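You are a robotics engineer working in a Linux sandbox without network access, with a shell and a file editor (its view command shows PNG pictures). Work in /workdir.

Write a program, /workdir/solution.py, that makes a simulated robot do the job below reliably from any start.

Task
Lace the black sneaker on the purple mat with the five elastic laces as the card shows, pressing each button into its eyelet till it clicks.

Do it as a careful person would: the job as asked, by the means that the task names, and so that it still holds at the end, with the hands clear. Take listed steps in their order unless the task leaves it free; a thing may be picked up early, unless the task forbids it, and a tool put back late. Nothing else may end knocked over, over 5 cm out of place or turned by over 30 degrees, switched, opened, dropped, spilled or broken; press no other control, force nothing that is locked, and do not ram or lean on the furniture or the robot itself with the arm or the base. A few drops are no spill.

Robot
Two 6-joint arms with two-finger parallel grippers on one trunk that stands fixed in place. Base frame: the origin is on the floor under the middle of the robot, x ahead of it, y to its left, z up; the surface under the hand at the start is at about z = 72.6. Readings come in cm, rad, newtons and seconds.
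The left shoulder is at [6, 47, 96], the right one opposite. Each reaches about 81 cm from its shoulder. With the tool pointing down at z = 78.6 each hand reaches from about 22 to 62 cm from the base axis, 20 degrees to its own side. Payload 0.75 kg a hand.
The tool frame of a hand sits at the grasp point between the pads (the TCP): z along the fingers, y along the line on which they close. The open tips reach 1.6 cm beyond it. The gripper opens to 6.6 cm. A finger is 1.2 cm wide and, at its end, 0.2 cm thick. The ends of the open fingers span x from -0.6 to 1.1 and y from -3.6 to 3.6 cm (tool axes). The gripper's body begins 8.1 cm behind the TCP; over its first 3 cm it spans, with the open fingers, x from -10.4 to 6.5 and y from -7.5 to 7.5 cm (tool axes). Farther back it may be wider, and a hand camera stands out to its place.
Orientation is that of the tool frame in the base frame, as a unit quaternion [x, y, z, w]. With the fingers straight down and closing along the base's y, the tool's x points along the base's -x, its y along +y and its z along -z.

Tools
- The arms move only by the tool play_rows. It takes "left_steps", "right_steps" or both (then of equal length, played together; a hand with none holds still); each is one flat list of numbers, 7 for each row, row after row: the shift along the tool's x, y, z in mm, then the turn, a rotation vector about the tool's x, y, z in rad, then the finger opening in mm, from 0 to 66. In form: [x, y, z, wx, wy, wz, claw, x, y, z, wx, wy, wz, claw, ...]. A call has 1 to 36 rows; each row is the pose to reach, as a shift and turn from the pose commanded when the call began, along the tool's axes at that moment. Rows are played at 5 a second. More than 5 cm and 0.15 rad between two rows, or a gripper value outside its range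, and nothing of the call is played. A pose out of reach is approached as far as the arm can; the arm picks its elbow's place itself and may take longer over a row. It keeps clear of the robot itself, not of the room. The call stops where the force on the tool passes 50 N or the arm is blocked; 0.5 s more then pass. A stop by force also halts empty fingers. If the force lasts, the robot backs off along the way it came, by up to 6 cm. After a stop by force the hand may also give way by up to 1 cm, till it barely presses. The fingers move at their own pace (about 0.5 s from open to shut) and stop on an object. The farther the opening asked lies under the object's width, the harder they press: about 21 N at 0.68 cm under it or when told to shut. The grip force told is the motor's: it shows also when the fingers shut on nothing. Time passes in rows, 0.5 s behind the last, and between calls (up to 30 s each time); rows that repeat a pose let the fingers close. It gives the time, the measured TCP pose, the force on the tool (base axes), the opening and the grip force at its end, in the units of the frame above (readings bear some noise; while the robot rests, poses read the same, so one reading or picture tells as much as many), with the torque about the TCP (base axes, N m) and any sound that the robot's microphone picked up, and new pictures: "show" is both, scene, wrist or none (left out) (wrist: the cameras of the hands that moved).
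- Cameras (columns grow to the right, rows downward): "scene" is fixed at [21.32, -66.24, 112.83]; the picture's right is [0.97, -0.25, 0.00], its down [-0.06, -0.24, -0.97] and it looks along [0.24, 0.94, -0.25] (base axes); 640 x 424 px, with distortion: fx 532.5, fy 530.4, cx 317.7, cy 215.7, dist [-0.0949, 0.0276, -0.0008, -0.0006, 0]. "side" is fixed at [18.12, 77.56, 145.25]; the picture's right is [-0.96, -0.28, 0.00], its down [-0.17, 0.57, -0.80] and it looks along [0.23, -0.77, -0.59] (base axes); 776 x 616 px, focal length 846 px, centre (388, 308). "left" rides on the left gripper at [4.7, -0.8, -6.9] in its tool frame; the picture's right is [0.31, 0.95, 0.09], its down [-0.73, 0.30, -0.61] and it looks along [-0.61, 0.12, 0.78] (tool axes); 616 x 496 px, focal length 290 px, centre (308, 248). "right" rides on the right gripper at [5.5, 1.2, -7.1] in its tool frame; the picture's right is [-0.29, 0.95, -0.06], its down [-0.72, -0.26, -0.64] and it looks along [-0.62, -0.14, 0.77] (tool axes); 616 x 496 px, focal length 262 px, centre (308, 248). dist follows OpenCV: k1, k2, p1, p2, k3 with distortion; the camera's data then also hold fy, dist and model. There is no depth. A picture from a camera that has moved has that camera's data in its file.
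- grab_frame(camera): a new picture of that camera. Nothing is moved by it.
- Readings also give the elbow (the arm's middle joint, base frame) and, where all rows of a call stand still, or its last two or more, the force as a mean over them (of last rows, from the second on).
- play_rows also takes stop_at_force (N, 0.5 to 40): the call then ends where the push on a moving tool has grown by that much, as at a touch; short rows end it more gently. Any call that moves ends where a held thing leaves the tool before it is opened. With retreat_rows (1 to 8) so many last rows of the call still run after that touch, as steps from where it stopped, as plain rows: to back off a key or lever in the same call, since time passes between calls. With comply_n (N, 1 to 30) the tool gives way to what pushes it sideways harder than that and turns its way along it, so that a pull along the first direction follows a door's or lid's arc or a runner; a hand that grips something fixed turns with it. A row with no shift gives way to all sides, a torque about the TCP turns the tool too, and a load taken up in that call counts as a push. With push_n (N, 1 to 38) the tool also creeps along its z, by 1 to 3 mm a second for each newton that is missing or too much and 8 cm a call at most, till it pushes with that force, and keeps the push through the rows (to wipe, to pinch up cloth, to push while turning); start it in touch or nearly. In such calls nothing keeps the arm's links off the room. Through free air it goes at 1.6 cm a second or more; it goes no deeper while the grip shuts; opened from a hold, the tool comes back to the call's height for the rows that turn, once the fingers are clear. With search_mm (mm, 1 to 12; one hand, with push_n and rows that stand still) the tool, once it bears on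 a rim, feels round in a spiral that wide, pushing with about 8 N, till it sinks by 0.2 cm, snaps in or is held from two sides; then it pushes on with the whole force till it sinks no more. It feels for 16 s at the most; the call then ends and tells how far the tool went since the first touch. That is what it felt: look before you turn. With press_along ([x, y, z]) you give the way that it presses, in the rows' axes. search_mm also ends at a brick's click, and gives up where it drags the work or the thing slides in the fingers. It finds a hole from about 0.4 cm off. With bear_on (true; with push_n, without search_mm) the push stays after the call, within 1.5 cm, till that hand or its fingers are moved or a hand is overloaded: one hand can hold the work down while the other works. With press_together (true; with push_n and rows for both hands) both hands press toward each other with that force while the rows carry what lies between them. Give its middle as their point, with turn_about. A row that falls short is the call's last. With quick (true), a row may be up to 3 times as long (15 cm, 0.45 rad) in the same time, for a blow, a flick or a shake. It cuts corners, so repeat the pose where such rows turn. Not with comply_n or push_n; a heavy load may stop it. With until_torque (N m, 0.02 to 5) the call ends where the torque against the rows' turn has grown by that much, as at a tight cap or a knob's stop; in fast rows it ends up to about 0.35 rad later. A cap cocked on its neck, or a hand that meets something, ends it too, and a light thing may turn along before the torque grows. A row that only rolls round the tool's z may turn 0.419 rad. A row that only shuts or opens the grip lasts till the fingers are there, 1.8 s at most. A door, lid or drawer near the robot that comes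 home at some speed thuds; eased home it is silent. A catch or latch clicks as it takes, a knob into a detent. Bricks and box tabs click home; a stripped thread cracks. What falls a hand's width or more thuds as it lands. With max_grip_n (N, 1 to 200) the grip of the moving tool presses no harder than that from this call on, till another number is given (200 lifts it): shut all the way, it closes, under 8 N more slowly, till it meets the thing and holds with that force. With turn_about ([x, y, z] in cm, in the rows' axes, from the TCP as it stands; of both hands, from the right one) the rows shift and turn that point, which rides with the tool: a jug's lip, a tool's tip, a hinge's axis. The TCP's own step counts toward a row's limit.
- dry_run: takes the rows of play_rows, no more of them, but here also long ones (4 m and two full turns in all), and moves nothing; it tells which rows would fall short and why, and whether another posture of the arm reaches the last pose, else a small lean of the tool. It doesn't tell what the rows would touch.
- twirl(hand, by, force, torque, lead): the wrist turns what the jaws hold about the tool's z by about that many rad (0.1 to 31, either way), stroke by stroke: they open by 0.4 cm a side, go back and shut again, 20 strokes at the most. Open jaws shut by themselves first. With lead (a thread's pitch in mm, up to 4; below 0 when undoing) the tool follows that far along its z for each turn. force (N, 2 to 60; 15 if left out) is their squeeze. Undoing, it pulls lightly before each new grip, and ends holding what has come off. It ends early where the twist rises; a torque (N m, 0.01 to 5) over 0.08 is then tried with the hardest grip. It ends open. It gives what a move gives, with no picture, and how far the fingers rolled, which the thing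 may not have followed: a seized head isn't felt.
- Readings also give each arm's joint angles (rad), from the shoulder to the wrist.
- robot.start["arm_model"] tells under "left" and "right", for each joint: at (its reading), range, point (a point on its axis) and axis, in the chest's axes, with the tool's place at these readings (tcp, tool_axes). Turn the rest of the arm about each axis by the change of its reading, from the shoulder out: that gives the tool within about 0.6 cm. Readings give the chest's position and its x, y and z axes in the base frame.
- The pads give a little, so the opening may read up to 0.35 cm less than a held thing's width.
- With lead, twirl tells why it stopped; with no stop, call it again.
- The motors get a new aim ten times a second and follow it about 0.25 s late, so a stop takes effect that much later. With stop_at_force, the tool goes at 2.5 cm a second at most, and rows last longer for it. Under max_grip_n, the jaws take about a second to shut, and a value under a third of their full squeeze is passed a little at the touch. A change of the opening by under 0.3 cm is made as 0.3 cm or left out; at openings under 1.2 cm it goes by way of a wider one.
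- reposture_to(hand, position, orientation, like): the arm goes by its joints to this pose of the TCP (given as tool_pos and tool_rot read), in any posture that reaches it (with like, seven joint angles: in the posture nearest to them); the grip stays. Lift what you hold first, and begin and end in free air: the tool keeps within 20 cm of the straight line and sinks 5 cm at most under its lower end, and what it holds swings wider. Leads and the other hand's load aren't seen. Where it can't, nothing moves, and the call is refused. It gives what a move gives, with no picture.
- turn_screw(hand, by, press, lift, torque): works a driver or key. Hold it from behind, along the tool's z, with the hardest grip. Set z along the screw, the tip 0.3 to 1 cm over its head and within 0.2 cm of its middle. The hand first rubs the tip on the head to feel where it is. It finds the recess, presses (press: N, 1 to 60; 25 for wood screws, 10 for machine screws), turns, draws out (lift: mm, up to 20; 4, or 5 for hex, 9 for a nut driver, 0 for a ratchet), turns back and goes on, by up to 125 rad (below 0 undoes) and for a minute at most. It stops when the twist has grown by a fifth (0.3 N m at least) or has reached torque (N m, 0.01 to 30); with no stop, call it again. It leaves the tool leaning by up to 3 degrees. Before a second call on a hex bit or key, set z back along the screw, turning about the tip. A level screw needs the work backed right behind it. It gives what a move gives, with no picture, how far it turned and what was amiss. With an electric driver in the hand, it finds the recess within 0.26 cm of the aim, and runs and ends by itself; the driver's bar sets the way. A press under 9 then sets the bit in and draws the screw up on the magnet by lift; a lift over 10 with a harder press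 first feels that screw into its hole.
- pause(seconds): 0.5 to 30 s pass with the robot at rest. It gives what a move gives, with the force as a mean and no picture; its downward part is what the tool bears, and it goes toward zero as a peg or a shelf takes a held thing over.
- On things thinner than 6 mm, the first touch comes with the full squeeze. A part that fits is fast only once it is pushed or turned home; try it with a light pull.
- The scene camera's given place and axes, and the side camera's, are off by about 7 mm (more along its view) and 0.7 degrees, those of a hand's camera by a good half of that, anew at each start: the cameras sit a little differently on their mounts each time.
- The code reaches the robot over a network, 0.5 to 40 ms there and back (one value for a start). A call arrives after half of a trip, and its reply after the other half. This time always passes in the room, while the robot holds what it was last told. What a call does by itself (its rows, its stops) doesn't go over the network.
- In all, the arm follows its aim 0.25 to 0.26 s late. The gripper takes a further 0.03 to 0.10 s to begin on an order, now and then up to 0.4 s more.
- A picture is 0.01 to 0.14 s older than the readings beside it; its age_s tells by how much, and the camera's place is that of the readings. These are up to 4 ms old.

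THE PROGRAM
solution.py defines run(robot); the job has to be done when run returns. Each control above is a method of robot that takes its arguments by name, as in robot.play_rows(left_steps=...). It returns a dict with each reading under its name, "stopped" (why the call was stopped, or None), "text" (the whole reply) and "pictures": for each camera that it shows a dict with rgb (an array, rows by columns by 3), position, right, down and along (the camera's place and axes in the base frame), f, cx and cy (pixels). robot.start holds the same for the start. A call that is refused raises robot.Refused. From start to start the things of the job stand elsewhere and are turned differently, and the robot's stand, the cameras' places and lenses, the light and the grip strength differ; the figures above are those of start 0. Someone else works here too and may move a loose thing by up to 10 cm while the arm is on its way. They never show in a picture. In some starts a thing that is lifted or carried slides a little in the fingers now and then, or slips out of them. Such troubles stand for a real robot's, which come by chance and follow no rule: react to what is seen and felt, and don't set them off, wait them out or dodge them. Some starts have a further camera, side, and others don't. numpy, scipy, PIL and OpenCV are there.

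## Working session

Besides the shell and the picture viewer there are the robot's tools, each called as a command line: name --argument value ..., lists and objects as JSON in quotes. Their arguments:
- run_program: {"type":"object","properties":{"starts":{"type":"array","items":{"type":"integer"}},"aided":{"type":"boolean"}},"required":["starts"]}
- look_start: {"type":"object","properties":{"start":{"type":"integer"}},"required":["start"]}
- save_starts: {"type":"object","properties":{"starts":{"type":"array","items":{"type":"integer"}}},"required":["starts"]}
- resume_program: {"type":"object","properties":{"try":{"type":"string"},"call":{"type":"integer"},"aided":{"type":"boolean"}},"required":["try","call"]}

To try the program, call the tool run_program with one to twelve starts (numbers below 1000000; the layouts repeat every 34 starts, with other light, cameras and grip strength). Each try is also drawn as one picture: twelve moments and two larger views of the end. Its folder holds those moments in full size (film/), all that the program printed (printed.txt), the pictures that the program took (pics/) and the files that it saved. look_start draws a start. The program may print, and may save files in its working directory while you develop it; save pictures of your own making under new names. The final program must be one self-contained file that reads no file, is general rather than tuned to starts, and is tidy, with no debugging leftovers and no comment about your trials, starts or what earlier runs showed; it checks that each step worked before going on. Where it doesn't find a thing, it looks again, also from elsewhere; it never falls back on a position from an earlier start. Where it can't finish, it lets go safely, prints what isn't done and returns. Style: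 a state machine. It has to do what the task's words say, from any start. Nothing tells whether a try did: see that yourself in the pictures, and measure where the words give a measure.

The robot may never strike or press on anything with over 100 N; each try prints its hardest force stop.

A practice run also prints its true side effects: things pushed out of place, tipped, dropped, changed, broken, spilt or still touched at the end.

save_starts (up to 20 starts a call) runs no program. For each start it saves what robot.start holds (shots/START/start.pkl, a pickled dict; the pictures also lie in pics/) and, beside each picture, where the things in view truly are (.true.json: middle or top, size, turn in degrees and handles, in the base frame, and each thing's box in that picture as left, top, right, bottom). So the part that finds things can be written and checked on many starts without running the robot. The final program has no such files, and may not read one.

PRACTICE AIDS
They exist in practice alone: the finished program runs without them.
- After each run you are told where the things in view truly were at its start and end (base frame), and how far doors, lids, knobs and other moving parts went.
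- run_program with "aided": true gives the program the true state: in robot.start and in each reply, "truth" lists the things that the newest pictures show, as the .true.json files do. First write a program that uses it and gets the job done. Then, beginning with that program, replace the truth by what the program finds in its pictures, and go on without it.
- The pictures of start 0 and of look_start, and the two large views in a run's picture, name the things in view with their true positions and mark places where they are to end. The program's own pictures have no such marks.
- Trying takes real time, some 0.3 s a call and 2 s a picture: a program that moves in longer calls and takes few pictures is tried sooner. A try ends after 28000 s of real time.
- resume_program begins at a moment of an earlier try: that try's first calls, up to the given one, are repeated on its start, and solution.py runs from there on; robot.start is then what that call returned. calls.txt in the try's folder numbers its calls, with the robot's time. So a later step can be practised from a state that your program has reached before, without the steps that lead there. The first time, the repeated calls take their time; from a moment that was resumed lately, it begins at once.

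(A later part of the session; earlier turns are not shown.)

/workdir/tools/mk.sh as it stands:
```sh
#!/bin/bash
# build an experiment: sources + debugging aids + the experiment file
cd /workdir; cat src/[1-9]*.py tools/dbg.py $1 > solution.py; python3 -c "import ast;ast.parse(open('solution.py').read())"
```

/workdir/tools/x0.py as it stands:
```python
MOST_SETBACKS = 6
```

```bash
cd /workdir && cat src/60_job.py
```

```text
# ---------------------------------------------------------------- the job

# The card's pattern as (colour, left eyelet, right eyelet), from the heel down, so that the free eyelets stay in sight.
LACING = [('blue', 4, 8), ('blue', 3, 9), ('orange', 2, 6), ('orange', 1, 7), ('white', 0, 5)]

MEETING = np.array([39.0, 0.0, 113.0])
LEANS = (0.38, 0.5, 0.62)
FORCES = range(2, 43, 4)
MOST_FORCE = 41
SKID = 0.5
WIDE = 6.6
MOST_SETBACKS = 20


class Job:
    """The state machine. Each state is a method that returns the next one."""

    def __init__(self, robot):
        self.rig = Rig(robot)
        self.left, self.right = self.rig.hands
        self.block, self.colours, self.taken = None, None, []
        self.laced = {}
        self.colour, self.eyelet, self.regrips = None, {}, 0
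        self.hand, self.seat, self.rim = None, None, 0.0
        self.rise, self.top = None, None
        self.mismatch, self.catches = {}, 0
        self.helper, self.setbacks = None, 0

    def run(self):
        state = self.calibrate
        while state:
            note('STATE', state.__name__)
            try:
                state = state()
            except (Setback, self.rig.robot.Refused) as setback:
                print(f'{state.__name__}: {setback}')
                note('SETBACK', setback)
                self.setbacks += 1
                state = self.recover if self.setbacks < MOST_SETBACKS else self.give_up if self.setbacks < MOST_SETBACKS + 3 else None
        for colour, a, b in LACING:
            if a not in self.laced or b not in self.laced:
                print(f'Not done: the {colour} lace from left eyelet {a + 1} to right eyelet {b - 4}, counted from the toe.')

    # -- states

    def calibrate(self):
        """Find how each camera sits on its hand, from the open fingers in front of light ground."""
        rig, left, right = self.rig, self.left, self.right
        views = {hand: [hand.view] for hand in rig.hands}
        rig.swing_both({left: lookout(left, [40, 20, 99]), right: lookout(right, [41, 16, 98])}, look=True)
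        for hand in rig.hands:
            for place in ([36, 30, 98], [38, 48, 92], [42, 34, 88], None):
                views[hand].append(hand.view)
                hand.camera_fix, support = find_camera_fix(views[hand])
                note('camera', hand.name, carry(inverse(hand.camera_fix), NIP) - NIP, support)
                if support > 0.8 or place is None:
                    break
                rig.swing(hand, stance(hand, place, 0.5, 0.1), look=True)
        return self.survey

    def survey(self):
        """Find the shoe from above."""
        hand = self.right
        self.park(self.left)
        for place in ([41, 16, 98], [38, 6, 100], [38, 26, 100], [47, 12, 100]):
            self.rig.swing(hand, lookout(hand, place), look=True)
            fit = find_shoe(hand.view, frame(None, [place[0] + 2, 10 - place[1], 78]), self.laced, 14, 0.7)
            note('shoe', fit.pose[:3, 3], fit.seen, fit.lead)
            if len(fit.seen) >= 6 and fit.lead > 0.8:
                self.left.shoe = hand.shoe = level(fit.pose)
                self.park(hand)
                return self.choose
        raise Setback('the shoe is not in sight')

    def choose(self):
        for colour, a, b in LACING:
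            if a not in self.laced or b not in self.laced:
                self.colour, self.eyelet, self.regrips = colour, {self.left: a, self.right: b}, 0
                return self.locate_block if self.block is None else self.pick
        return self.inspect

    def locate_block(self):
        """Find the block from above, and which lace lies in which of its slots."""
        hand = self.left
        for place in ([40, 20, 99], [40, 10, 99], [40, 32, 99], [48, 20, 99]):
            self.rig.swing(hand, lookout(hand, place), look=True)
            middle = np.array([place[0] + 3, place[1] - 10, hand.shoe[2, 3] - 3.3])
            pose, score, colours = search_block(hand.view, middle, 22, self.slots(), np.arange(-1.5, 1.55, 0.1))
            colours = self.colours or colours
            fit = fit_block([hand.view], pose, colours, self.taken, [1, 1, 1.5, 0.06, 0.06, 0.1])
            note('block', score, colours, fit.pose[:3, 3], fit.support)
            if len(fit.seen) >= 6 and sorted(colours) == sorted(colour for colour, _, _ in LACING):
                self.block, self.colours = level(fit.pose), colours
                return self.pick
        raise Setback('the laces are not in sight')

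    def pick(self):
        """The left hand takes the lace by its left button and draws it off the block."""
        rig, hand = self.rig, self.left
        slot = next((k for k, c in enumerate(self.colours) if c == self.colour and k not in self.taken), None)
        if slot is None:
            return self.give_up
        button, grip = self.plan_pick(slot)

        def tool(height):
            return self.block @ lifted(button, height) @ inverse(grip)

        hand.opening = WIDE
        heads = [stand(k, colour, end)[:3, 3] for k, colour in enumerate(self.colours) for end in (1, -1)]
        shift = vantage({hand: tool(4)}, carry(self.block, heads))
        rig.swing(hand, posture_near(hand, shifted(tool(4), shift)), look=True)
        self.find_block()
        if miss(hand, shifted(tool(4), shift)) > 3.5:
            return self.pick
        hand.opening = 2.6
        rig.swing(hand, posture_near(hand, tool(3), 0.05), look=True)
        self.track_block(slot, 0.5)
        floor = 0.0
        for height in (1.3, 0.4, 0, 0, 0):
            before = self.block
            rig.nudge(hand, tool(height + floor), look=True)
            self.track_block(slot, 0.25)
            dragged = height == 0 and np.linalg.norm((self.block - before) @ button[:, 3]) > 0.15
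            floor = 0.18 if dragged else floor
            note('pick', height, carry(inverse(tool(0)) @ hand.pose, NIP) - NIP, floor)
            if miss(hand, tool(floor)) < 0.17:
                break
        if miss(hand, tool(floor)) > 0.4:
            raise Setback('the fingers do not get to the button')
        self.grasp(hand, self.block @ button)
        across, up = -2 * button[1, 3] * self.block[:3, 1], self.block[:3, 2]
        self.taken.append(slot)
        rig.go(hand, *[shifted(hand.pose, a * across + b * up) for a, b in ((0, 1.3), (0.3, 2.8), (0.8, 4.2), (0.8, 7))], pace=1.0)
        return self.offer

    def offer(self):
        """The hand that has the lace holds it up, so that its free button hangs in the other hand's reach."""
        giver = self.holders(1)[0]
        place = carry(giver.pose, NIP)
        if place[2] < 95:
            self.rig.swing(giver, stance(giver, [min(place[0], 45), giver.side * place[1] + 3, 95], 1.0, 0.6))
        self.rig.swing(giver, stance(giver, MEETING + 0.92 * SPAN[self.colour] * UP, 1.1, 0.9, -UP))
        return self.catch

    def catch(self):
        """The free hand takes the hanging button from below; in doubt how far the arms' readings disagree, it first looks from afar."""
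        rig, giver = self.rig, self.holders(1)[0]
        taker = rig.other(giver)
        grip = grip_frame(min(LEANS, key=lambda lean: self.lean_cost(taker, lean)))
        below = carry(giver.pose, NIP) - 0.92 * SPAN[self.colour] * UP
        doubt = 5.5 if taker not in self.mismatch else min(1.5 + self.catches, 5.5)
        afar = [([-1.5, 2.5 * np.sin(2 * self.catches), 7.5], doubt)] * (doubt > 1.5)
        button = frame(axes_along(UP, [0.17, taker.side, 0]), below + self.mismatch.get(taker, 0))
        self.catches += 1

        def tool(away):
            return button @ inverse(shifted(grip, away))

        taker.opening = WIDE
        for away, reach in [*afar, ([1.0, 0, 4.8], 1.5)]:
            rig.swing(taker, posture_near(taker, tool(away), 0.1), look=True)
            button = self.sight_hanging(taker, button, reach)
        taker.opening = 2.4
        for distance in (2.0, 0.7, 0, 0, 0):
            rig.nudge(taker, tool(distance * np.array([0.3, 0, 0.95])), look=True)
            button = self.sight_hanging(taker, button, 0.6)
            if miss(taker, tool(0)) < 0.16:
                break
        self.grasp(taker, button)
        self.mismatch[taker], self.catches = button[:3, 3] - below, 0
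        rig.swing_both({giver: stance(giver, [38, 1.3, 112], 1.1, 0.7), taker: stance(taker, [39, 1.7, 109.3], 2.0, 1.5)})
        rig.swing_both({hand: abreast(hand) for hand in rig.hands})
        return self.carry

    def regrip(self):
        """A hand whose button sits badly lets it hang from the other hand, to take it anew."""
        rig, hand = self.rig, min(self.holders(2), key=lambda hand: well_held(hand.held))
        self.regrips += 1
        rig.swing_both({hand: abreast(hand) for hand in rig.hands})
        hand.held = None
        rig.grip(hand, 2.4)
        self.withdraw(hand)
        return self.offer

    def carry(self):
        """Both hands look at the shoe, then bring the left button over its eyelet."""
        rig, left, right = self.rig, *self.holders(2)
        retreats = [[-3, 0, 5], [-2, 6, 8], [-2, -6, 8], [4, 0, 8], [0, 0, 2], [0, 0, 12]]
        retreat = np.zeros(3)
        for _ in range(8):
            tools = self.plan_hover()
            shift = vantage(tools, carry(left.shoe, EYELETS))
            rig.swing_both({hand: posture_near(hand, shifted(tool, shift + retreat), 0.1) for hand, tool in tools.items()}, look=True)
            if all([self.identify_shoe(hand) for hand in rig.hands]):
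                if max(miss(hand, shifted(tool, shift)) for hand, tool in self.plan_hover().items()) < 3.5:
                    break
                retreat = np.zeros(3)
            else:
                retreat = retreats[0]
                retreats = retreats[1:] + retreats[:1]
        else:
            raise Setback('the eyelets are not in sight')
        if self.regrips < 3 and not all(well_held(hand.held) for hand in rig.hands):
            return self.regrip
        tools = {hand: inverse(hand.shoe) @ tool for hand, tool in self.plan_hover().items()}
        for part in (0.4, 0):
            rig.swing_both({hand: posture_near(hand, shifted(hand.shoe @ tool, part * shift), 0.05) for hand, tool in tools.items()}, look=True)
            for hand in rig.hands:
                self.follow_shoe(hand)
        note('carry', shift, left.q, right.q, room_between(left.pose, right.pose))
        self.hand = left
        return self.press

    def turn_in(self):
        """The hand with the second button turns it over its eyelet, a little short of it, lest the band pull the shoe."""
        rig, hand = self.rig, self.holders(1)[0]
        self.hand, self.seat = hand, seat_for(hand, hand.held, self.eyelet[hand], self.laced, self.helper and at_shoe(self.helper))[1]
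        band = (EYELETS[self.eyelet[rig.other(hand)]] - EYELETS[self.eyelet[hand]]) * [1, 1, 0]
        over = shifted(lifted(self.seat, 2.6), (0.3 if self.helper else 0.9) * unit(band))
        for part in (0.5, 1):
            path = swing_path(hand.chain, hand.q, posture_near(hand, hand.shoe @ over @ inverse(hand.held), 0.05))
            rig.move({hand: path[:1 + int(part * len(path))]}, look=True)
            self.follow_shoe(hand)
        return self.press

    def press(self):
        """Set the stud into the eyelet and push till it clicks; where it meets the rim, try beside."""
        rig, hand, planned = self.rig, self.hand, self.hand.held
        misses, lead, halfway = [], np.zeros(2), 0
        rig.clicked, self.rim = False, 0.0
        for attempt in range(9):
            aim = likeliest_hole(misses)
            self.hover(aim + lead, 0.4 if attempt else 0)
            if abs(lean_of(hand.held) - lean_of(planned)) > 0.17 or jut(hand.held) < min(0, jut(planned) - 0.2):
                raise Setback('the button has shifted in the fingers')
            tip = self.push_home(aim, lead)
            deep = tip[2] > 0.3 and np.linalg.norm(tip[:2] - aim) < 0.27
            halfway += deep
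            if not rig.clicked and not self.comes_free((1, 2.5) if deep and halfway > 1 else (1, 2.5, 4, 5)):
                self.push_home(self.stud_end()[:2], sure=True)
                if not rig.clicked:
                    return self.stamp
            if rig.clicked:
                note('CLICK', self.eyelet[hand], len(misses))
                return self.let_go
            if not deep:
                rim = np.clip(tip[2], -0.2, 0.2) * (abs(tip[2]) < 0.3)
                misses.append(tip[:2] - rim * self.slope(carry(hand.held, STUD_END)))
                lead = np.clip(lead + 0.5 * np.clip(aim - tip[:2], -0.25, 0.25), -0.25, 0.25)
                self.rim += rim / (len(misses) + 1)
        raise Setback('the stud does not find its eyelet')

    def stamp(self):
        """A button that sticks half way in its eyelet is pressed home with the two fingertips on its top."""
        rig, hand = self.rig, self.hand
        if self.rise is None:
            self.rise = np.clip(STUD_LENGTH - self.stud_end()[2], 0.25, 0.45)
            self.release(hand)
        self.top = np.array([0, 0, -HEAD_HALF - self.rise])
        gap = self.at_seat(CORNER) - self.top
        for height, opening in ((1.1, hand.opening), (1.1, 0.35), (0.45, 0.35)):
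            hand.opening = opening
            rig.nudge(hand, shifted(hand.pose, -self.axes() @ (gap + height * UP)), CORNER, rest=3, look=True)
            gap = self.sight_top(False)
            note('over', gap, self.top)
        gap, urge = self.close_in(CORNER, gap, self.sight_top, 0.5 * self.slope(CORNER)), np.zeros(2)
        for force in (2, 4, 8, 14, 20, 24, 28, 30, 32, 34, 36):
            urge = np.clip(-gap[:2] if force == 2 else 0.6 * urge - self.top[:2], -0.35, 0.35)
            axes = self.axes()
            rig.bear(hand, CORNER, axes @ np.r_[0.3 * urge, 0.1], force * self.way_of_push(axes[:, 2]), axes[:, :2] @ (0.7 * urge), 0.25 * (force > 20))
            self.rise = np.clip(-HEAD_HALF - self.at_seat(CORNER)[2], 0.1, 0.55)
            if rig.clicked:
                note(f'stamp{force}', self.top + HEAD_HALF * UP, hand.force)
                note('CLICK', self.eyelet[hand], 'stamp')
                return self.let_go
            gap = self.sight_top()
            note(f'stamp{force}', self.top + HEAD_HALF * UP, hand.force, gap)
            toppling = force > 4 and np.linalg.norm(self.top[:2]) > 0.42
            if toppling or np.linalg.norm(gap) > 0.45 or np.linalg.norm(hand.force) > MOST_FORCE - 2:
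                break
        self.release(hand)
        raise Setback('the button does not click')

    def let_go(self):
        """Leave the button that has clicked, unless the shoe has to be held by it."""
        hand, other = self.hand, self.rig.other(self.hand)
        self.laced[self.eyelet[hand]], self.rise = self.colour, None
        if hand.held is not None and self.wants_help(other):
            return self.steady
        self.leave(hand)
        if self.helper:
            self.leave(self.helper)
< truncated lines 293-387 >
...at this pose."""
        self.rig.grip(hand, 0.0, look=True)
        if not hand.holds():
            raise Setback('the fingers have missed the button')
        hand.held, hand.sightings = squared(inverse(hand.pose) @ button), []
        note('grasped', hand.name, hand.gap, hand.held[:3, 3], np.degrees(spin_of(hand.held[:3, :3])))
        self.track_held(hand)
        hand.sightings = []

    def release(self, hand):
        """Ease off the push without any pull at the button, and open."""
        self.rig.grip(hand, hand.opening, lean=0.7, rest=1)
        hand.held = None
        if hand.opening == 0:
            self.rig.grip(hand, 2.0, lean=0.5)

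    def leave(self, hand):
        """Let go of a button in the shoe and get clear."""
        self.helper = None if hand is self.helper else self.helper
        self.release(hand)
        clear = shifted(hand.pose, -2.5 * (hand.shoe @ seat(self.eyelet[hand]))[:3, 2])
        self.rig.go(hand, clear, clear @ frame(None, [0, 0, -6]), pace=1.2)
        self.park(hand)

    def hover(self, aim, swivel):
        """Bring the stud close over a place of the eyelet's face, on the line of sight, where it meets that place at whatever distance."""
        rig, hand = self.rig, self.hand
        slope, goal = self.slope(carry(hand.held, STUD_END)), np.r_[aim, 0]
        for side, depth in ((aim - 0.5 * slope, -0.85), (aim - 0.4 * slope, -0.4)):
            shift = self.axes() @ np.r_[side, depth - STUD_LENGTH]
            rig.nudge(hand, shifted(hand.shoe @ self.seat @ inverse(hand.held), shift), carry(hand.held, STUD_END), look=True)
            self.track_held(hand, swivel)
            tip = self.sight_stud(False)
        self.close_in(carry(hand.held, STUD_END), tip - goal, lambda: self.sight_stud() - goal, slope)

    def close_in(self, point, gap, sight, slope):
        """Bring a point of the tool just over its goal, at last by the wrist alone; sight() tells anew where it is from there."""
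        rig, hand, axes, urge = self.rig, self.hand, self.axes(), 0
        for step in range(7):
            error = gap[2] * slope - gap[:2]
            if gap[2] < -0.3:
                rig.nudge(hand, shifted(hand.pose, -axes @ (gap + 0.17 * np.r_[slope, 1])), point, look=True)
            elif gap[2] < 0.15 and np.linalg.norm(error) > 0.07 + 0.015 * step:
                urge = 0.6 * urge + error
                rig.move({hand: [hand.q + hand.wrist_step(axes[:, :2] @ urge, point, axes @ np.r_[slope, 1])]}, look=True, free=False)
            else:
                break
            gap = sight()
            note('touch', gap[:2] - gap[2] * slope, gap)
            if np.linalg.norm(gap[:2]) > 1.3:
                raise Setback('the hand does not come over the eyelet')
        return gap

    def push_home(self, aim, lead=0, sure=False):
        """Push ever harder till the button clicks, slides in the fingers or, unless it is sure to be in the hole, does not sink.

        lead: how far beside the aim to steer at first. Gives where the stud's end has got.
        """
        rig, hand = self.rig, self.hand
        axes, axis = self.axes(), (hand.pose @ hand.held)[:3, 2]
        tip, held, slide = self.stud_end(), hand.held, 0.0
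        depths, juts = [], [jut(held)]
        for force in FORCES:
            entering = force < 8 and tip[2] < 0.15
            aside = np.clip(aim + entering * lead - tip[:2], -0.15, 0.15) * [1, 1 if entering else 0.3]
            sway = 0.15 if entering else 0.2 if force > 24 else 0
            rig.bear(hand, carry(hand.held, STUD_END), 0.1 * axis, force * self.way_of_push(axis), axes[:, :2] @ aside, sway)
            tip, (fit, sight) = self.sight_stud(), fit_held([hand.view], self.colour, held, 0)
            held = fit if sight > 0.3 else held
            juts.append(jut(held))
            slide = np.median(juts[:4]) - juts[-1]
            note(f'push{force}', tip, hand.force, jut(held), sight)
            tip[2] -= slide * (slide > 0.06)
            depths.append(tip[2])
            inside = sure or force > 6 and tip[2] > 0.35
            astray = np.linalg.norm(tip[:2] - aim) > (0.4 if inside else 0.3 if force < 6 else 0.22) or tip[2] > STUD_LENGTH + 0.4
            blocked = force >= 14 and not inside and tip[2] < 0.27 and tip[2] - depths[1] < 0.02 * len(depths)
            if rig.clicked or astray or blocked or slide > (0.16 if inside else 0.1) or np.linalg.norm(hand.force) > MOST_FORCE:
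                break
        hand.held, hand.sightings = held if slide > 0.06 else hand.held, []
        return tip

    def comes_free(self, forces):
        """Lift gently: whether the stud leaves the shoe, as it does from the rim, or sticks in its eyelet."""
        hand = self.hand
        depth = self.sight_stud(False)[2]
        for force in forces:
            self.rig.bear(hand, carry(hand.held, STUD_END), 0.25 * UP, force * UP)
            rise = depth - self.sight_stud(False)[2]
            note('lift', force, rise, hand.force)
            if rise > 0.35:
                self.track_held(hand)
                return True
        return False

    # -- plans

    def way_of_push(self, axis):
        """Along the axis where the shoe is held; else as near to it as leaves the shoe standing."""
        return axis if self.helper else heading(np.arctan2(axis[1], axis[0]), min(angle_between(axis, -UP), SKID))

    def wants_help(self, hand):
        """Whether a push along the hand's eyelet would shove the shoe away, and the other hand has room to stay and hold it."""
        k = self.eyelet[hand]
        if hand.held is None or angle_between(EYELET_AXES[k], UP) < SKID:
            return False
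        alone, beside = [seat_for(hand, hand.held, k, self.laced, partner)[0] for partner in (None, at_shoe(self.rig.other(hand)))]
        note('help', alone, beside)
        return beside < alone + 1.5

    def lean_cost(self, hand, lean):
        """How ill a button that leans so in the fingers suits the hand's eyelet."""
        try:
            return seat_for(hand, grip_frame(lean), self.eyelet[hand], self.laced)[0] + ((lean - LEANS[0]) / 0.15) ** 2
        except Setback:
            return 100 - lean

    def plan_pick(self, slot):
        """The button's pose in the block's frame, turned as the hand best takes it, and its pose in the fingers."""
        hand, choices = self.left, []
        for lean in LEANS:
            grip, later = grip_frame(lean), self.lean_cost(hand, lean)
            for yaw in np.arange(0, 2 * np.pi, 0.2):
                button = stand(slot, self.colour, 1) @ frame(about_z(yaw))
                tool = self.block @ lifted(button, 1.0) @ inverse(grip)
                away = angle_between((self.block @ button)[:2, 0], (hand.chain.shoulder - tool[:3, 3])[:2])
                choices.append((later + away ** 2 + (self.block @ button)[0, 0], tool, (button, grip)))
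        return best_posture(hand, choices)[2]

    def plan_hover(self):
        """The tool poses with the left button over its eyelet and the right one waiting beside."""
        left, right = self.rig.hands
        self.seat = seat_for(left, left.held, self.eyelet[left], self.laced)[1]
        wait = waiting_pose(right, self.eyelet[right], self.colour, self.seat @ inverse(left.held), self.seat)
        return {left: left.shoe @ lifted(self.seat, 2.2) @ inverse(left.held), right: right.shoe @ wait}

    # -- looks

    def slots(self):
        if self.colours is None:
            return [list(SPAN)] * len(SLOTS)
        return [[None if k in self.taken else colour] for k, colour in enumerate(self.colours)]

    def find_block(self):
        view = self.left.view
        guesses = [search_block(view, self.block[:3, 3] + height * UP, 6, self.slots(), [azimuth_of(self.block) + turn])[0]
                   for height in (-1.2, 0, 1.2) for turn in np.linspace(-0.16, 0.16, 5)]
        fits = [fit_block([view], guess, self.colours, self.taken, [1, 1, 1.5, 0.06, 0.06, 0.1]) for guess in (*guesses, self.block)]
        fit = max(fits, key=lambda f: f.support.sum())
        note('find block', fit.pose[:3, 3] - self.block[:3, 3], np.degrees(spin_of(fit.pose[:3, :3])), fit.support)
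        if len(fit.seen) < 4:
            raise Setback('the block is not where it was')
        self.block = fit.pose

    def track_block(self, slot, loose):
        fit = fit_block([self.left.view], self.block, self.colours, self.taken, [loose + 0.05] * 3 + [0.015, 0.015, 0.02])
        note('  block', fit.pose[:3, 3] - self.block[:3, 3], fit.support)
        if (slot, 1) not in fit.seen and len(fit.seen) < 2:
            raise Setback('the button is not where it was')
        self.block = fit.pose

    def sight_hanging(self, hand, button, reach):
        fit = fit_hanging(hand.view, self.colour, button, reach)
        note('hang', fit.pose[:3, 3] - button[:3, 3], carry(inverse(hand.pose), fit.pose[:3, 3]), fit.support)
        if fit.support.max() < (0.6 if reach > 1 else 0.5):
            raise Setback('the hanging button is not in sight')
        return frame(button[:3, :3], fit.pose[:3, 3])

    def screened(self, hand):
        """The hand's picture, told what hides the shoe in it: its own button and the other hand."""
        other = self.rig.other(hand)
        middles = carry(inverse(at_shoe(hand)) @ at_shoe(other), BALLS[:, :3])
        hand.view.screens = list(zip(middles, 0.8 * BALLS[:, 3]))
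        if hand.held is not None:
            hand.view.screens += [(carry(hand.held, [0, 0, z]), radius) for z, radius in ((0, 0.82), (1.1, 0.27))]
        if self.rise is not None:
            standing = hand.shoe @ lifted(seat(self.eyelet[self.hand]), self.rise - 0.2)
            hand.view.screens.append(((inverse(hand.pose) @ standing)[:3, 3], 1.05))
        return hand.view

    def identify_shoe(self, hand):
        """Whether the hand's picture shows beyond doubt which eyelet is which."""
        self.track_held(hand)
        for reach, turn in ((4, 0.2), (13, 0.6)):
            fit = find_shoe(self.screened(hand), level(hand.shoe), self.laced, reach, turn)
            note('identify', hand.name, reach, offset(hand.shoe, fit.pose), fit.seen, fit.missed, fit.score, fit.lead)
            if len(fit.seen) >= 4 and fit.score > 1.2 and fit.lead > 0.9:
                other = self.rig.other(hand)
                hand.shoe = fit.pose
                if shoe_gap(hand.shoe, other.shoe) > 4:
                    other.shoe = hand.shoe
                return True
        return False

    def follow_shoe(self, hand):
        """Find the shoe again after a move of some centimetres."""
        self.track_held(hand)
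        fit = find_shoe(self.screened(hand), hand.shoe, self.laced, 1.4, 0)
        note('follow', hand.name, offset(hand.shoe @ seat(self.eyelet[hand]), fit.pose @ seat(self.eyelet[hand])), fit.seen, fit.missed, fit.score, fit.lead)
        if not fit.seen or len(fit.missed) > len(fit.seen):
            raise Setback('the shoe is not where it was')
        hand.shoe = fit.pose

    def track_shoe(self, sliding):
        """Follow the shoe through a short move of the pressing hand. sliding: the shoe keeps its height."""
        hand, k = self.hand, self.eyelet[self.hand]
        sigma = [0.2, 0.2, 0.005, 0.001, 0.001, 0.015] if sliding else [0.2] * 3 + [0.015] * 3
        fit = fit_shoe([self.screened(hand)], hand.shoe, self.laced, sigma, 0.2)
        if len(fit.missed) > len(fit.seen):
            fit = find_shoe(hand.view, hand.shoe, self.laced, 1.4, 0)
        note('  shoe', hand.name, offset(hand.shoe @ seat(k), fit.pose @ seat(k)), fit.seen, fit.missed)
        if fit.seen:
            hand.shoe = fit.pose
        elif k in fit.missed and not self.rig.clicked:
            raise Setback('the eyelet is not where it was')

    def sight_stud(self, sliding=True):
        if not self.hand.holds() and not self.rig.clicked:
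            raise Setback('the button has left the fingers')
        self.track_shoe(sliding)
        return self.stud_end()

    def sight_top(self, sliding=True):
        """Find the top of a button that sticks in its eyelet; gives where the fingertips are from there."""
        hand, k = self.hand, self.eyelet[self.hand]
        self.track_shoe(sliding)
        button, sight = fit_standing(hand.view.bare(), self.colour, hand.shoe @ lifted(seat(k), self.rise), 0.05 if sliding else 0.15)
        note('  standing', sight)
        if sight > 0.4:
            button = inverse(hand.shoe @ seat(k)) @ button
            self.top, self.rise = carry(button, [0, 0, -HEAD_HALF]), np.clip(-button[2, 3], 0.1, 0.55)
        gap = self.at_seat(CORNER) - self.top
        if gap[2] < -0.8 and (sight < 0.4 or np.linalg.norm(self.top[:2]) > 0.7):
            self.rise = None
            raise Setback('the button has come out of its eyelet')
        return gap

    def axes(self):
        """The axes of the seat at which the pressing hand works."""
        return (self.hand.shoe @ seat(self.eyelet[self.hand]))[:3, :3]

    def at_seat(self, point):
        """Where a point of the pressing tool is in the frame of its seat."""
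        return carry(inverse(seat(self.eyelet[self.hand])) @ at_shoe(self.hand), point)

    def slope(self, point):
        """How far the line of sight to a point of the pressing tool runs across the eyelet for each cm of depth."""
        eye = self.at_seat(self.hand.view.in_hand().eye) - self.at_seat(point)
        return 0.85 * eye[:2] / eye[2]

    def stud_end(self):
        """Where the stud's end is: beside the middle of its eyelet, and how deep under the rim."""
        point = carry(self.hand.held, STUD_END)
        return self.at_seat(point) - [0, 0, HEAD_HALF] - self.rim * np.r_[self.slope(point), 1]

    def track_held(self, hand, swivel=0.4):
        """Follow the button in the fingers by its last pictures."""
        hand.sightings = hand.sightings[-2:] + [hand.view]
        held, sight = fit_held(hand.sightings, self.colour, hand.held, swivel * (len(hand.sightings) > 1))
        note('  held', hand.name, hand.gap, held[:3, 3], np.degrees(spin_of(held[:3, :3]))[1], carry(held, STUD_END), sight)
        if sight > 0.25:
            hand.held = held


def lookout(hand, place):
    """A posture from which the hand's camera looks down and inward."""
    return stance(hand, place, 1.57, 0.15, [0, 1, 0])


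def abreast(hand):
    """The posture in which both hands hold a lace between them."""
    return stance(hand, [37, 2.2, 103], 1.35, 0.7)


def at_shoe(hand):
    """The hand's tool pose in the shoe's frame."""
    return inverse(hand.shoe) @ hand.pose


def miss(hand, tool):
    return np.linalg.norm(carry(tool, NIP) - carry(hand.pose, NIP))


def azimuth_of(pose):
    return np.arctan2(pose[1, 0], pose[0, 0])


def level(pose):
    return frame(about_z(azimuth_of(pose)), pose[:3, 3])


def squared(held):
    """The pose that a button takes when the pads shut on it."""
    return frame(about_y(lean_of(held)), held[:3, 3] * [1, 0, 1])


def run(robot):
    Job(robot).run()
```

```bash
cd /workdir && sed -n 285,392p src/60_job.py
```

```text
        """Leave the button that has clicked, unless the shoe has to be held by it."""
        hand, other = self.hand, self.rig.other(self.hand)
        self.laced[self.eyelet[hand]], self.rise = self.colour, None
        if hand.held is not None and self.wants_help(other):
            return self.steady
        self.leave(hand)
        if self.helper:
            self.leave(self.helper)
        return self.choose if other.held is None else self.turn_in

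    def steady(self):
        """The hand holds the shoe down by the button that it has put in."""
        hand = self.helper = self.hand
        axis, hand.held = self.axes()[:, 2], None
        self.rig.bear(hand, NIP, 0.02 * axis, 8 * axis)
        note('steady', hand.force)
        return self.turn_in

    def inspect(self):
        """Look whether all buttons sit in the shoe."""
        hand, seen = self.right, set()
        middle = carry(hand.shoe, EYELETS.mean(axis=0))
        for shift in ([-3, 0, 10], [-3, -6, 8], [-3, 6, 8], [0, -3, 9]):
            hand.opening = WIDE
            self.rig.swing(hand, posture_near(hand, pointing(middle + shift, 0, 0.1, [-1, 0, 0])), look=True)
            shoe = find_shoe(hand.view, hand.shoe, self.laced, 4, 0.2).pose
            for k, colour in self.laced.items():
                button, sight = fit_standing(hand.view, colour, shoe @ seat(k))
                if sight > 0.6 and np.linalg.norm(offset(button, shoe @ seat(k))[:3]) < 0.2:
                    seen.add(k)
            note('inspect', seen)
            if seen >= set(self.laced):
                break
        unseen = sorted(set(self.laced) - seen)
        print('All ten buttons have clicked' + (f'; those in eyelets {unseen} could not be made out.' if unseen else ' and are seen in their eyelets.'))
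        return self.finish

    def finish(self):
        for hand in self.rig.hands:
            self.park(hand)

    def recover(self):
        """Get clear, and go on from what the hands hold."""
        rig = self.rig
        if self.rise is not None:
            return self.let_go if rig.clicked else self.stamp
        if self.helper and not (rig.other(self.helper).holds() and self.eyelet[rig.other(self.helper)] not in self.laced):
            self.leave(self.helper)
        for hand in rig.hands:
            if hand is not self.helper and (hand.held is None or not hand.holds() or self.eyelet[hand] in self.laced):
                hand.held = None
                rig.grip(hand, max(hand.opening, 2.0))
                self.withdraw(hand)
        holders = [hand for hand in rig.hands if hand.held is not None]
        seated = [k for k in self.eyelet.values() if k in self.laced]
        for hand in holders:
            rig.go(hand, shifted(hand.pose, UP))
        if self.left.shoe is None:
            return self.survey
        if len(holders) == 2:
            return self.carry
        if holders:
            return self.turn_in if seated else self.offer
        if len(self.laced) == 2 * len(self.taken):
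            self.block = None
            return self.choose
        return self.give_up

    def give_up(self):
        """Lay down a lace that is still free, beside the shoe, and let go."""
        rig = self.rig
        fast = self.rise is not None or set(self.eyelet.values()) & set(self.laced)
        for hand in sorted(rig.hands, key=Hand.holds):
            if hand.holds() and not fast and not rig.other(hand).holds():
                for ahead, height in ((0, 12), (0, 1), (-4, -3.5)):
                    place = carry(level(hand.shoe), [ahead, 7.5 * hand.side, height])
                    rig.swing(hand, stance(hand, place * [1, hand.side, 1], 1.3, 0.6))
            hand.held = None
            rig.grip(hand, max(hand.opening, 2.0))
            self.withdraw(hand)

    # -- moves

    def park(self, hand):
        hand.opening, rest = WIDE, stance(hand, [35, 24, 100], 0.8, 0.4)
        if hand.q[4] < 0.1:
            self.rig.reposture(hand, rest)
        self.rig.swing(hand, rest)

    def withdraw(self, hand):
        back = hand.pose @ frame(None, [0, 0, -5])
        self.rig.go(hand, back, shifted(back, max(0, 90 - back[2, 3]) * UP))
        self.park(hand)

    def holders(self, count):
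        """The hands that have a button, which must be so many."""
        hands = [hand for hand in self.rig.hands if hand.held is not None and hand.holds()]
        if len(hands) != count:
            raise Setback('a button has left the fingers')
        return hands

    def grasp(self, hand, button):
        """Shut the fingers on the button at this pose."""
        self.rig.grip(hand, 0.0, look=True)
        if not hand.holds():
            raise Setback('the fingers have missed the button')
        hand.held, hand.sightings = squared(inverse(hand.pose) @ button), []
        note('grasped', hand.name, hand.gap, hand.held[:3, 3], np.degrees(spin_of(hand.held[:3, :3])))
```

```bash
cd /workdir && cat src/10_geometry.py src/20_arm.py
```

```text
import copy
import itertools

import cv2
import numpy as np
from scipy.ndimage import map_coordinates
from scipy.spatial.transform import Rotation

UP = np.array([0.0, 0.0, 1.0])


# ---------------------------------------------------------------- geometry (cm, rad)

def unit(v):
    v = np.asarray(v, float)
    return v / np.linalg.norm(v, axis=-1, keepdims=True)


def spin(vector):
    return Rotation.from_rotvec(vector).as_matrix()


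def spin_of(matrix):
    return Rotation.from_matrix(matrix).as_rotvec()


def about_z(angle):
    c, s = np.cos(angle), np.sin(angle)
    return np.array([[c, -s, 0], [s, c, 0], [0, 0, 1.0]])


def about_y(angle):
    c, s = np.cos(angle), np.sin(angle)
    return np.array([[c, 0, s], [0, 1.0, 0], [-s, 0, c]])


def frame(axes=None, origin=(0, 0, 0)):
    pose = np.eye(4)
    if axes is not None:
        pose[:3, :3] = axes
    pose[:3, 3] = origin
    return pose


def axes_along(z, x_near=None):
    """Axes whose z is given and whose x lies as near as it can to x_near."""
    z = unit(z)
    x = np.eye(3)[np.argmin(abs(z))] if x_near is None else np.asarray(x_near, float)
    x = unit(x - z * (x @ z))
    return np.column_stack([x, np.cross(z, x), z])


def inverse(pose):
    return frame(pose[:3, :3].T, -pose[:3, :3].T @ pose[:3, 3])


def carry(pose, points):
    return np.asarray(points, float) @ pose[:3, :3].T + pose[:3, 3]


def carry_all(poses, points):
    return points @ poses[:, :3, :3].transpose(0, 2, 1) + poses[:, None, :3, 3]


def shifted(pose, shift):
    return frame(pose[:3, :3], pose[:3, 3] + shift)


def between(a, b, part):
    turn = spin(part * spin_of(a[:3, :3].T @ b[:3, :3]))
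    return frame(a[:3, :3] @ turn, a[:3, 3] + part * (b[:3, 3] - a[:3, 3]))


def offset(a, b):
    """Shift and turn that lead from pose a to pose b, in the outer axes."""
    return np.r_[b[:3, 3] - a[:3, 3], spin_of(b[:3, :3] @ a[:3, :3].T)]


def angle_between(a, b):
    return np.arccos(np.clip(unit(a) @ unit(b), -1, 1))


def turn_onto(a, b):
    """The smallest turn that takes direction a to direction b."""
    axis = np.cross(unit(a), unit(b))
    return spin(axis / max(np.linalg.norm(axis), 1e-9) * angle_between(a, b))


def heading(azimuth, tilt):
    """A direction that leans by tilt from straight down, toward azimuth."""
    return np.array([np.sin(tilt) * np.cos(azimuth), np.sin(tilt) * np.sin(azimuth), -np.cos(tilt)])


# ---------------------------------------------------------------- the arms

UPPER_ARM, ELBOW_BEND, FOREARM, HAND = 30.585, 0.1960, 30.0, 19.97
DECK_EDGE = np.array([19.0, 0.0, 82.0])
JOINT_LOW = np.array([-3.0, -1.78, 0.10, -2.98, -1.78, -2.98])
JOINT_HIGH = np.array([3.0, 1.20, 3.05, 2.98, 2.14, 2.98])
STIFFNESS = np.array([260, 245, 300, 100, 110, 60]) * 100.0
LAG_DOUBT = np.array([1, 8, 4, 2.5, 2, 2, 1.5, 5, 3, 2.5, 3.5, 1]) / 1000

# In the tool frame: where the fingertips hold a thing, their leading corner, and balls (x, y, z, radius) that cover the shut hand.
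NIP, CORNER = np.array([0.33, 0.0, 1.24]), np.array([0.8, 0.0, 1.48])
BALLS = np.array([[0.4, 0, 0.7, 1.2], [0.2, 0, -1.5, 2.0], [0, 0, -10, 3.5], [0, 0, -14, 3.5], [0, 0, -19, 4.0],
                  [-8.6, 0, -11.7, 3.1], [-5, 0, -12, 2.5], [5.6, 0, -8.2, 2.0],
                  *[[x, side * y, z, radius] for side in (-1, 1) for x, y, z, radius in (
                      (0, 1.3, -4, 2.0), (0, 2.6, -6.8, 2.4), (1.2, 3.5, -9.3, 2.6), (-1.2, 3.5, -9.3, 2.6),
                      (1.4, 5.8, -9.5, 1.9), (-1.4, 5.8, -9.5, 1.9))]])


class Chain:
    """Kinematics of one arm. Its six joints are counted so that both arms turn the same way."""

    def __init__(self, shoulder, mirrored):
        self.shoulder = np.array(shoulder, float)
        self.signs = np.array([-1, 1, 1, -1, 1, -1]) if mirrored else np.ones(6)

    def from_reading(self, angles):
        return np.delete(np.array(angles, float), 2) * self.signs

    def to_reading(self, q):
        return [float(a) for a in np.insert(q * self.signs, 2, 0.0)]

    def forward(self, q):
        waist = about_z(q[0])
        fore = waist @ about_y(q[1] + q[2])
        wrist = self.shoulder + UPPER_ARM * (waist @ about_y(q[1] + ELBOW_BEND))[:, 2] + FOREARM * fore[:, 2]
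        axes = fore @ about_z(q[3]) @ about_y(q[4]) @ about_z(q[5])
        return frame(axes, wrist + HAND * axes[:, 2])

    def jacobian(self, q):
        here = self.forward(q)
        return np.column_stack([offset(here, self.forward(q + 1e-5 * e)) / 1e-5 for e in np.eye(6)])

    def place_wrist(self, wrist):
        """The first three joints for a place of the wrist; None beyond reach."""
        w = wrist - self.shoulder
        cosine = (w @ w - UPPER_ARM ** 2 - FOREARM ** 2) / (2 * UPPER_ARM * FOREARM)
        if abs(cosine) > 1:
            return None
        fold = np.arccos(cosine)
        lean = np.arctan2(np.hypot(w[0], w[1]), w[2]) - np.arctan2(FOREARM * np.sin(fold), UPPER_ARM + FOREARM * cosine)
        return np.array([np.arctan2(w[1], w[0]), lean - ELBOW_BEND, fold + ELBOW_BEND])

    def postures(self, pose):
        """The joint angles within their ranges that give this pose."""
        arm = self.place_wrist(pose[:3, 3] - HAND * pose[:3, 2])
        if arm is None:
            return []
        m = (about_z(arm[0]) @ about_y(arm[1] + arm[2])).T @ pose[:3, :3]
        found = []
        for s in (1, -1):
            q = np.r_[arm, np.arctan2(s * m[1, 2], s * m[0, 2]), s * np.arccos(np.clip(m[2, 2], -1, 1)),
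                      np.arctan2(s * m[2, 1], -s * m[2, 0])]
            if np.all(q > JOINT_LOW) and np.all(q < JOINT_HIGH):
                found.append(q)
        return found

    def follow(self, q, pose, point=(0, 0, 0), stiff=0.3):
        """Joints near q that put a point of the tool where it is in pose, and its axes about so."""
        grip = frame(None, point)
        weight = np.array([1, 1, 1, 6, 6, 6.0])
        start = q
        for _ in range(8):
            here = self.forward(q)
            jac = self.jacobian(q)
            jac[:3] += np.cross(jac[3:].T, here[:3, :3] @ np.asarray(point, float)).T
            a = np.vstack([weight[:, None] * jac, stiff * np.eye(6)])
            b = np.r_[weight * offset(here @ grip, pose @ grip), stiff * (start - q)]
            step = np.linalg.lstsq(a, b, rcond=None)[0]
            q = np.clip(q + step * min(1.0, 0.3 / max(abs(step).max(), 1e-9)), JOINT_LOW, JOINT_HIGH)
            if abs(step).max() < 2e-4:
                break
        return q


class Hand:
    """What is known of one arm: its readings, its last command, its camera and its load."""

    def __init__(self, name, start):
        self.name, self.side = name, 1 if name == 'left' else -1
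        shoulder = np.array(start['chest position']) + start['arm_model'][name]['point'][1]
        self.chain = Chain(shoulder, name == 'left')
        self.read(start)
        self.command, self.way = self.pose, np.zeros(6)
        self.opening = min(6.6, self.gap)
        self.lag_fix, self.lag_doubt = np.zeros(12), np.diag(LAG_DOUBT ** 2)
        self.camera_fix = np.eye(4)
        self.view = None
        self.held, self.sightings = None, []
        self.shoe = None

    def read(self, reply):
        name = self.name
        if name + '_tool_pos' in reply:
            self.pose = frame(Rotation.from_quat(reply[name + '_tool_rot']).as_matrix(), reply[name + '_tool_pos'])
            self.q = self.chain.from_reading(reply[name + '_joint angles'])
            self.gap = reply[name + '_finger_gap']
            self.force = np.array(reply[name + '_contact_force'])

    def holds(self):
        return self.opening == 0 and 0.5 < self.gap < 1.5

    def lag(self, q, way):
        """How far each joint rests behind its command; way is from -1 (it falls) to 1 (it rises)."""
        load = np.sin(q[1] + ELBOW_BEND) + 0.6 * np.sin(q[1] + q[2])
        middle = np.array([0, -0.005 - 0.03 * max(load - 1, -0.15), 0.001, 0, 0, 0])
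        half = np.array([0.0025, 0.004 + 0.012 * load, 0.008, 0.0035, 0.0045, 0.002])
        return middle + self.lag_fix[:6] + way * (half + self.lag_fix[6:])

    def commands(self, path):
        """The joint commands that make the arm go along path in spite of its friction."""
        steps = np.diff([self.q, *path], axis=0)
        ways = np.clip(steps / 0.002, -1, 1)
        return [q + self.lag(q, way) for q, way in zip(path, ways)], ways[-1]

    def jacobian_at(self, point):
        jac = self.chain.jacobian(self.q)
        jac[:3] += np.cross(jac[3:].T, self.pose[:3, :3] @ np.asarray(point, float)).T
        return jac

    def step(self, shift, point, turn=(0, 0, 0)):
        """The joint step for a small shift of a point of the tool, mostly by the joints that stick least."""
        weight = np.array([1, 1, 1, 3, 3, 3.0])
        a = np.vstack([weight[:, None] * self.jacobian_at(point), np.diag([2, 3, 3, 1, 1, 1.0])])
        return np.linalg.lstsq(a, np.r_[weight * np.r_[shift, turn], np.zeros(6)], rcond=None)[0]

    def wrist_step(self, shift, point, free):
        """The step of the wrist alone that gives a point of the tool this shift, and any shift along free."""
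        roll, pitch, _ = np.linalg.lstsq(np.column_stack([self.jacobian_at(point)[:3, 3:5], 10 * unit(free)]), shift, rcond=0.1)[0]
        return np.array([0, 0, 0, roll, pitch, -roll * np.cos(self.q[4])])

    def flex(self, force, point):
        """How far the commands must lie beyond the joints for a point of the tool to press with this force."""
        return self.jacobian_at(point)[:3].T @ force / STIFFNESS

    def learn_lag(self, before, goal, way):
        """After a free move, fit the lag to what the joints did (a Kalman filter)."""
        change = min(1.0, 0.02 + 1.2 * np.linalg.norm((goal - before)[1:3]) + 0.3 * np.linalg.norm((goal - before)[3:]))
        self.lag_doubt += change * (0.5 * np.diag(LAG_DOUBT ** 2) - 0.5 * self.lag_doubt)
        jac = self.chain.jacobian(self.q)
        moved = abs(self.q - before) > 0.0025
        driven = moved | (abs(way) == 1)
        effect = jac @ np.hstack([np.diag(driven * 1.0), np.diag(way * driven)])
        noise = np.diag([0.035 ** 2] * 3 + [0.004 ** 2] * 3) + (jac * np.where(driven, 0, 0.0015 ** 2)) @ jac.T
        gain = self.lag_doubt @ effect.T @ np.linalg.inv(effect @ self.lag_doubt @ effect.T + noise)
        self.lag_fix += gain @ jac @ np.clip(goal - self.q, -0.02, 0.02)
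        self.lag_doubt -= gain @ effect @ self.lag_doubt


class Setback(Exception):
    """A step did not end as planned."""


class Rig:
    """Both arms, moved along paths of joint angles."""

    def __init__(self, robot):
        self.robot = robot
        self.left, self.right = Hand('left', robot.start), Hand('right', robot.start)
        self.hands = (self.left, self.right)
        self.clicked = False
        self.take(robot.start)

    def other(self, hand):
        return self.right if hand is self.left else self.left

    def take(self, reply):
        self.clicked |= any(word in str(reply.get('heard')) for word in ('snap', 'click'))
        for hand in self.hands:
            hand.read(reply)
            picture = (reply.get('pictures') or {}).get(hand.name)
            if picture is not None:
                hand.view = View(picture, hand)
        return reply

    def look(self, hand):
        self.take(self.robot.grab_frame(camera=hand.name))
        return hand.view

    def play(self, poses, look):
        """One call: commanded poses, row by row, for each hand in poses."""
        steps, before = {}, {hand: hand.q for hand in poses}
        for hand, rows in poses.items():
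            rows = [inverse(hand.command) @ pose for pose in rows]
            steps[hand.name + '_steps'] = [float(x) for p in rows for x in (*10 * p[:3, 3], *spin_of(p[:3, :3]), 10 * hand.opening)]
        reply = self.take(self.robot.play_rows(**steps, show='wrist' if look else 'none'))
        if reply['stopped']:
            for hand in self.hands:
                hand.command = hand.pose
            raise Setback(reply['stopped'])
        for hand, rows in poses.items():
            short = f'{hand.name} hand out of reach' in reply['text']
            hand.command = hand.chain.forward(hand.q + hand.lag(hand.q, np.sign(hand.q - before[hand]))) if short else rows[-1]
        for hand, rows in poses.items():
            if np.linalg.norm(offset(hand.command, rows[-1]) * [1, 1, 1, 10, 10, 10]) > 3:
                raise Setback(f'the {hand.name} hand does not get to its place')

    def reposture(self, hand, q):
        """Go to a posture from any other, also with the wrist bent the wrong way."""
        pose = hand.chain.forward(q)
        self.take(self.robot.reposture_to(hand=hand.name, position=pose[:3, 3].tolist(), like=hand.chain.to_reading(q),
                                          orientation=Rotation.from_matrix(pose[:3, :3]).as_quat().tolist()))
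        hand.command = pose

    def send(self, commands, rest=1, look=False):
        """Play equally long lists of joint commands, cut into rows and calls that are short enough."""
        rows = {hand: [hand.command, *map(hand.chain.forward, commands[hand])] for hand in commands}
        fine = {hand: [] for hand in rows}
        for k in range(len(next(iter(commands.values())))):
            gaps = np.array([offset(r[k], r[k + 1]) for r in rows.values()])
            parts = 1 + int(max(np.linalg.norm(gaps[:, :3], axis=1).max() / 4.5, np.linalg.norm(gaps[:, 3:], axis=1).max() / 0.14))
            for hand, r in rows.items():
                fine[hand] += [between(r[k], r[k + 1], (i + 1) / parts) for i in range(parts)]
        for r in fine.values():
            r += [r[-1]] * rest
        count = len(next(iter(fine.values())))
        for first in range(0, count, 36):
            self.play({hand: r[first:first + 36] for hand, r in fine.items()}, look and first + 36 >= count)

    def move(self, paths, free=True, **options):
        """Take the hands along their paths, which are equally long. free: they touch nothing."""
        before, commands = {hand: hand.q for hand in paths}, {}
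        for hand, path in paths.items():
            commands[hand], hand.way = hand.commands(path)
        self.send(commands, **options)
        for hand, path in paths.items():
            if free:
                hand.learn_lag(before[hand], path[-1], hand.way)

    def go(self, hand, *poses, pace=2.0, **options):
        """Go along straight lines through poses, pace cm a row."""
        q, here, path = hand.q, hand.pose, []
        for pose in poses:
            gap = offset(here, pose)
            count = 1 + int(max(np.linalg.norm(gap[:3]) / pace, np.linalg.norm(gap[3:]) / 0.1))
            for k in range(count):
                q = hand.chain.follow(q, between(here, pose, (k + 1) / count), NIP)
                path.append(q)
            here = pose
        self.move({hand: path}, **options)

    def swing(self, hand, goal, **options):
        """Go to a posture by the joints, with the fingertips on a straight line."""
        self.move({hand: swing_path(hand.chain, hand.q, goal)}, **options)

    def swing_both(self, goals, **options):
        """Both hands go to their postures, the right one turning sooner where they would come close.

        The distance between their fingertips changes evenly.
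        """
        count = max(rows_for(hand.chain, hand.q, goals[hand]) for hand in self.hands)
        part = np.linspace(0, 1, count + 1)[1:, None]
        (a0, a1), (b0, b1) = [(nip_of(hand.chain, hand.q), nip_of(hand.chain, goals[hand])) for hand in self.hands]
        middle = ((1 - part) * (a0 + b0) + part * (a1 + b1)) / 2
        span = (1 - part) * np.linalg.norm(a0 - b0) + part * np.linalg.norm(a1 - b1)
        half = span / 2 * unit((1 - part) * unit(a0 - b0) + part * unit(a1 - b1))
        left, right = self.hands
        path = swing_path(left.chain, left.q, goals[left], middle + half)
        choices = [{left: path, right: swing_path(right.chain, right.q, goals[right], middle - half, haste)} for haste in (0, 1, 2)]
        note('swing', *[room_along(c) for c in choices])
        self.move(max(choices, key=lambda paths: min(room_along(paths), 2.0)), **options)

    def nudge(self, hand, goal, point=NIP, **options):
        """A short exact move that puts a point of the tool where it is at the tool pose goal."""
        shift = carry(goal, point) - carry(hand.pose, point)
        step = hand.step(shift, point, offset(hand.pose, goal)[3:])
        count = 1 + int(np.linalg.norm(shift) / 0.6)
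        self.move({hand: [hand.q + step * (k + 1) / count for k in range(count)]}, **options)

    def bear(self, hand, point, shift, force, aside=(0, 0, 0), sway=0.0):
        """Urge a point of the tool on, so that it presses with this force once it has made that shift, and look.

        Meanwhile the wrist takes the point aside, and sways it across the fingers.
        """
        turn = hand.wrist_step(aside, point, shift)
        hand.way = np.clip((hand.step(0.25 * unit(shift), point) + 2 * turn) / 0.002, -1, 1)
        command = hand.q + hand.step(shift, point) + turn + hand.lag(hand.q, hand.way) + hand.flex(force, point)
        across = hand.wrist_step(sway * hand.pose[:3, 1], point, shift)
        self.send({hand: [command + part * across for part in ((0, 0, 1, 1, -1, -1, 0.5, 0) if sway else (0,))]}, look=True)

    def grip(self, hand, opening, look=False, lean=0.0, rest=4):
        """Set the fingers, with the joints so little strained that they stay; lean keeps a part of their last strain."""
        hand.opening = opening
        self.move({hand: [hand.q + 0.002 * lean * np.sign(hand.way)]}, rest=rest, look=look, free=False)


def nip_of(chain, q):
    return carry(chain.forward(q), NIP)


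def rows_for(chain, start, goal):
    return 1 + int(max(np.linalg.norm(nip_of(chain, goal) - nip_of(chain, start)) / 2.5, abs(goal - start)[3:].sum() / 0.16))


def swing_path(chain, start, goal, track=None, haste=0.0):
    """Joints that turn the wrist from start to goal, early or late by haste, while the fingertips go straight or along track."""
    if track is None:
        track = np.linspace(nip_of(chain, start), nip_of(chain, goal), rows_for(chain, start, goal) + 1)[1:]
    ease = np.array([1, 1, 1, 0.3, 0.3, 0])
    path = []
    for part, place in zip(np.linspace(0, 1, len(track) + 1)[1:], track):
        q = start + (part + haste * part * (1 - part)) * (goal - start)
        for _ in range(4):
            jac = chain.jacobian(q)[:3] * ease
            q = q + ease * (jac.T @ np.linalg.solve(jac @ jac.T + 2 * np.eye(3), place - nip_of(chain, q)))
            q = np.clip(q, JOINT_LOW, JOINT_HIGH)
        path.append(q)
    return path


def room_between(a, b, balls=BALLS):
    """The free space between two hands at these tool poses."""
    apart = np.linalg.norm(carry(a, balls[:, :3])[:, None] - carry(b, balls[:, :3]), axis=-1)
    return (apart - balls[:, 3] - balls[:, 3, None]).min()


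def room_along(paths):
    """The least free space between the bodies of two hands on their paths."""
    poses = [map(hand.chain.forward, path) for hand, path in paths.items()]
    return min(room_between(a, b, BALLS[2:]) for a, b in zip(*poses))
```

```bash
cd /workdir && tools/mk.sh tools/x0.py && time python3 tools/mock.py 0 2>&1 | tail -15
```

```text
All ten buttons have clicked and are seen in their eyelets.
0 calls 206 t 439 sat [4, 8, 3, 9, 2, 6, 1, 7, 0, 5] room 2.0 2.7 stretch 1.34 cpu 43
real	0m43.549s
user	0m43.577s
sys	0m0.335s
```

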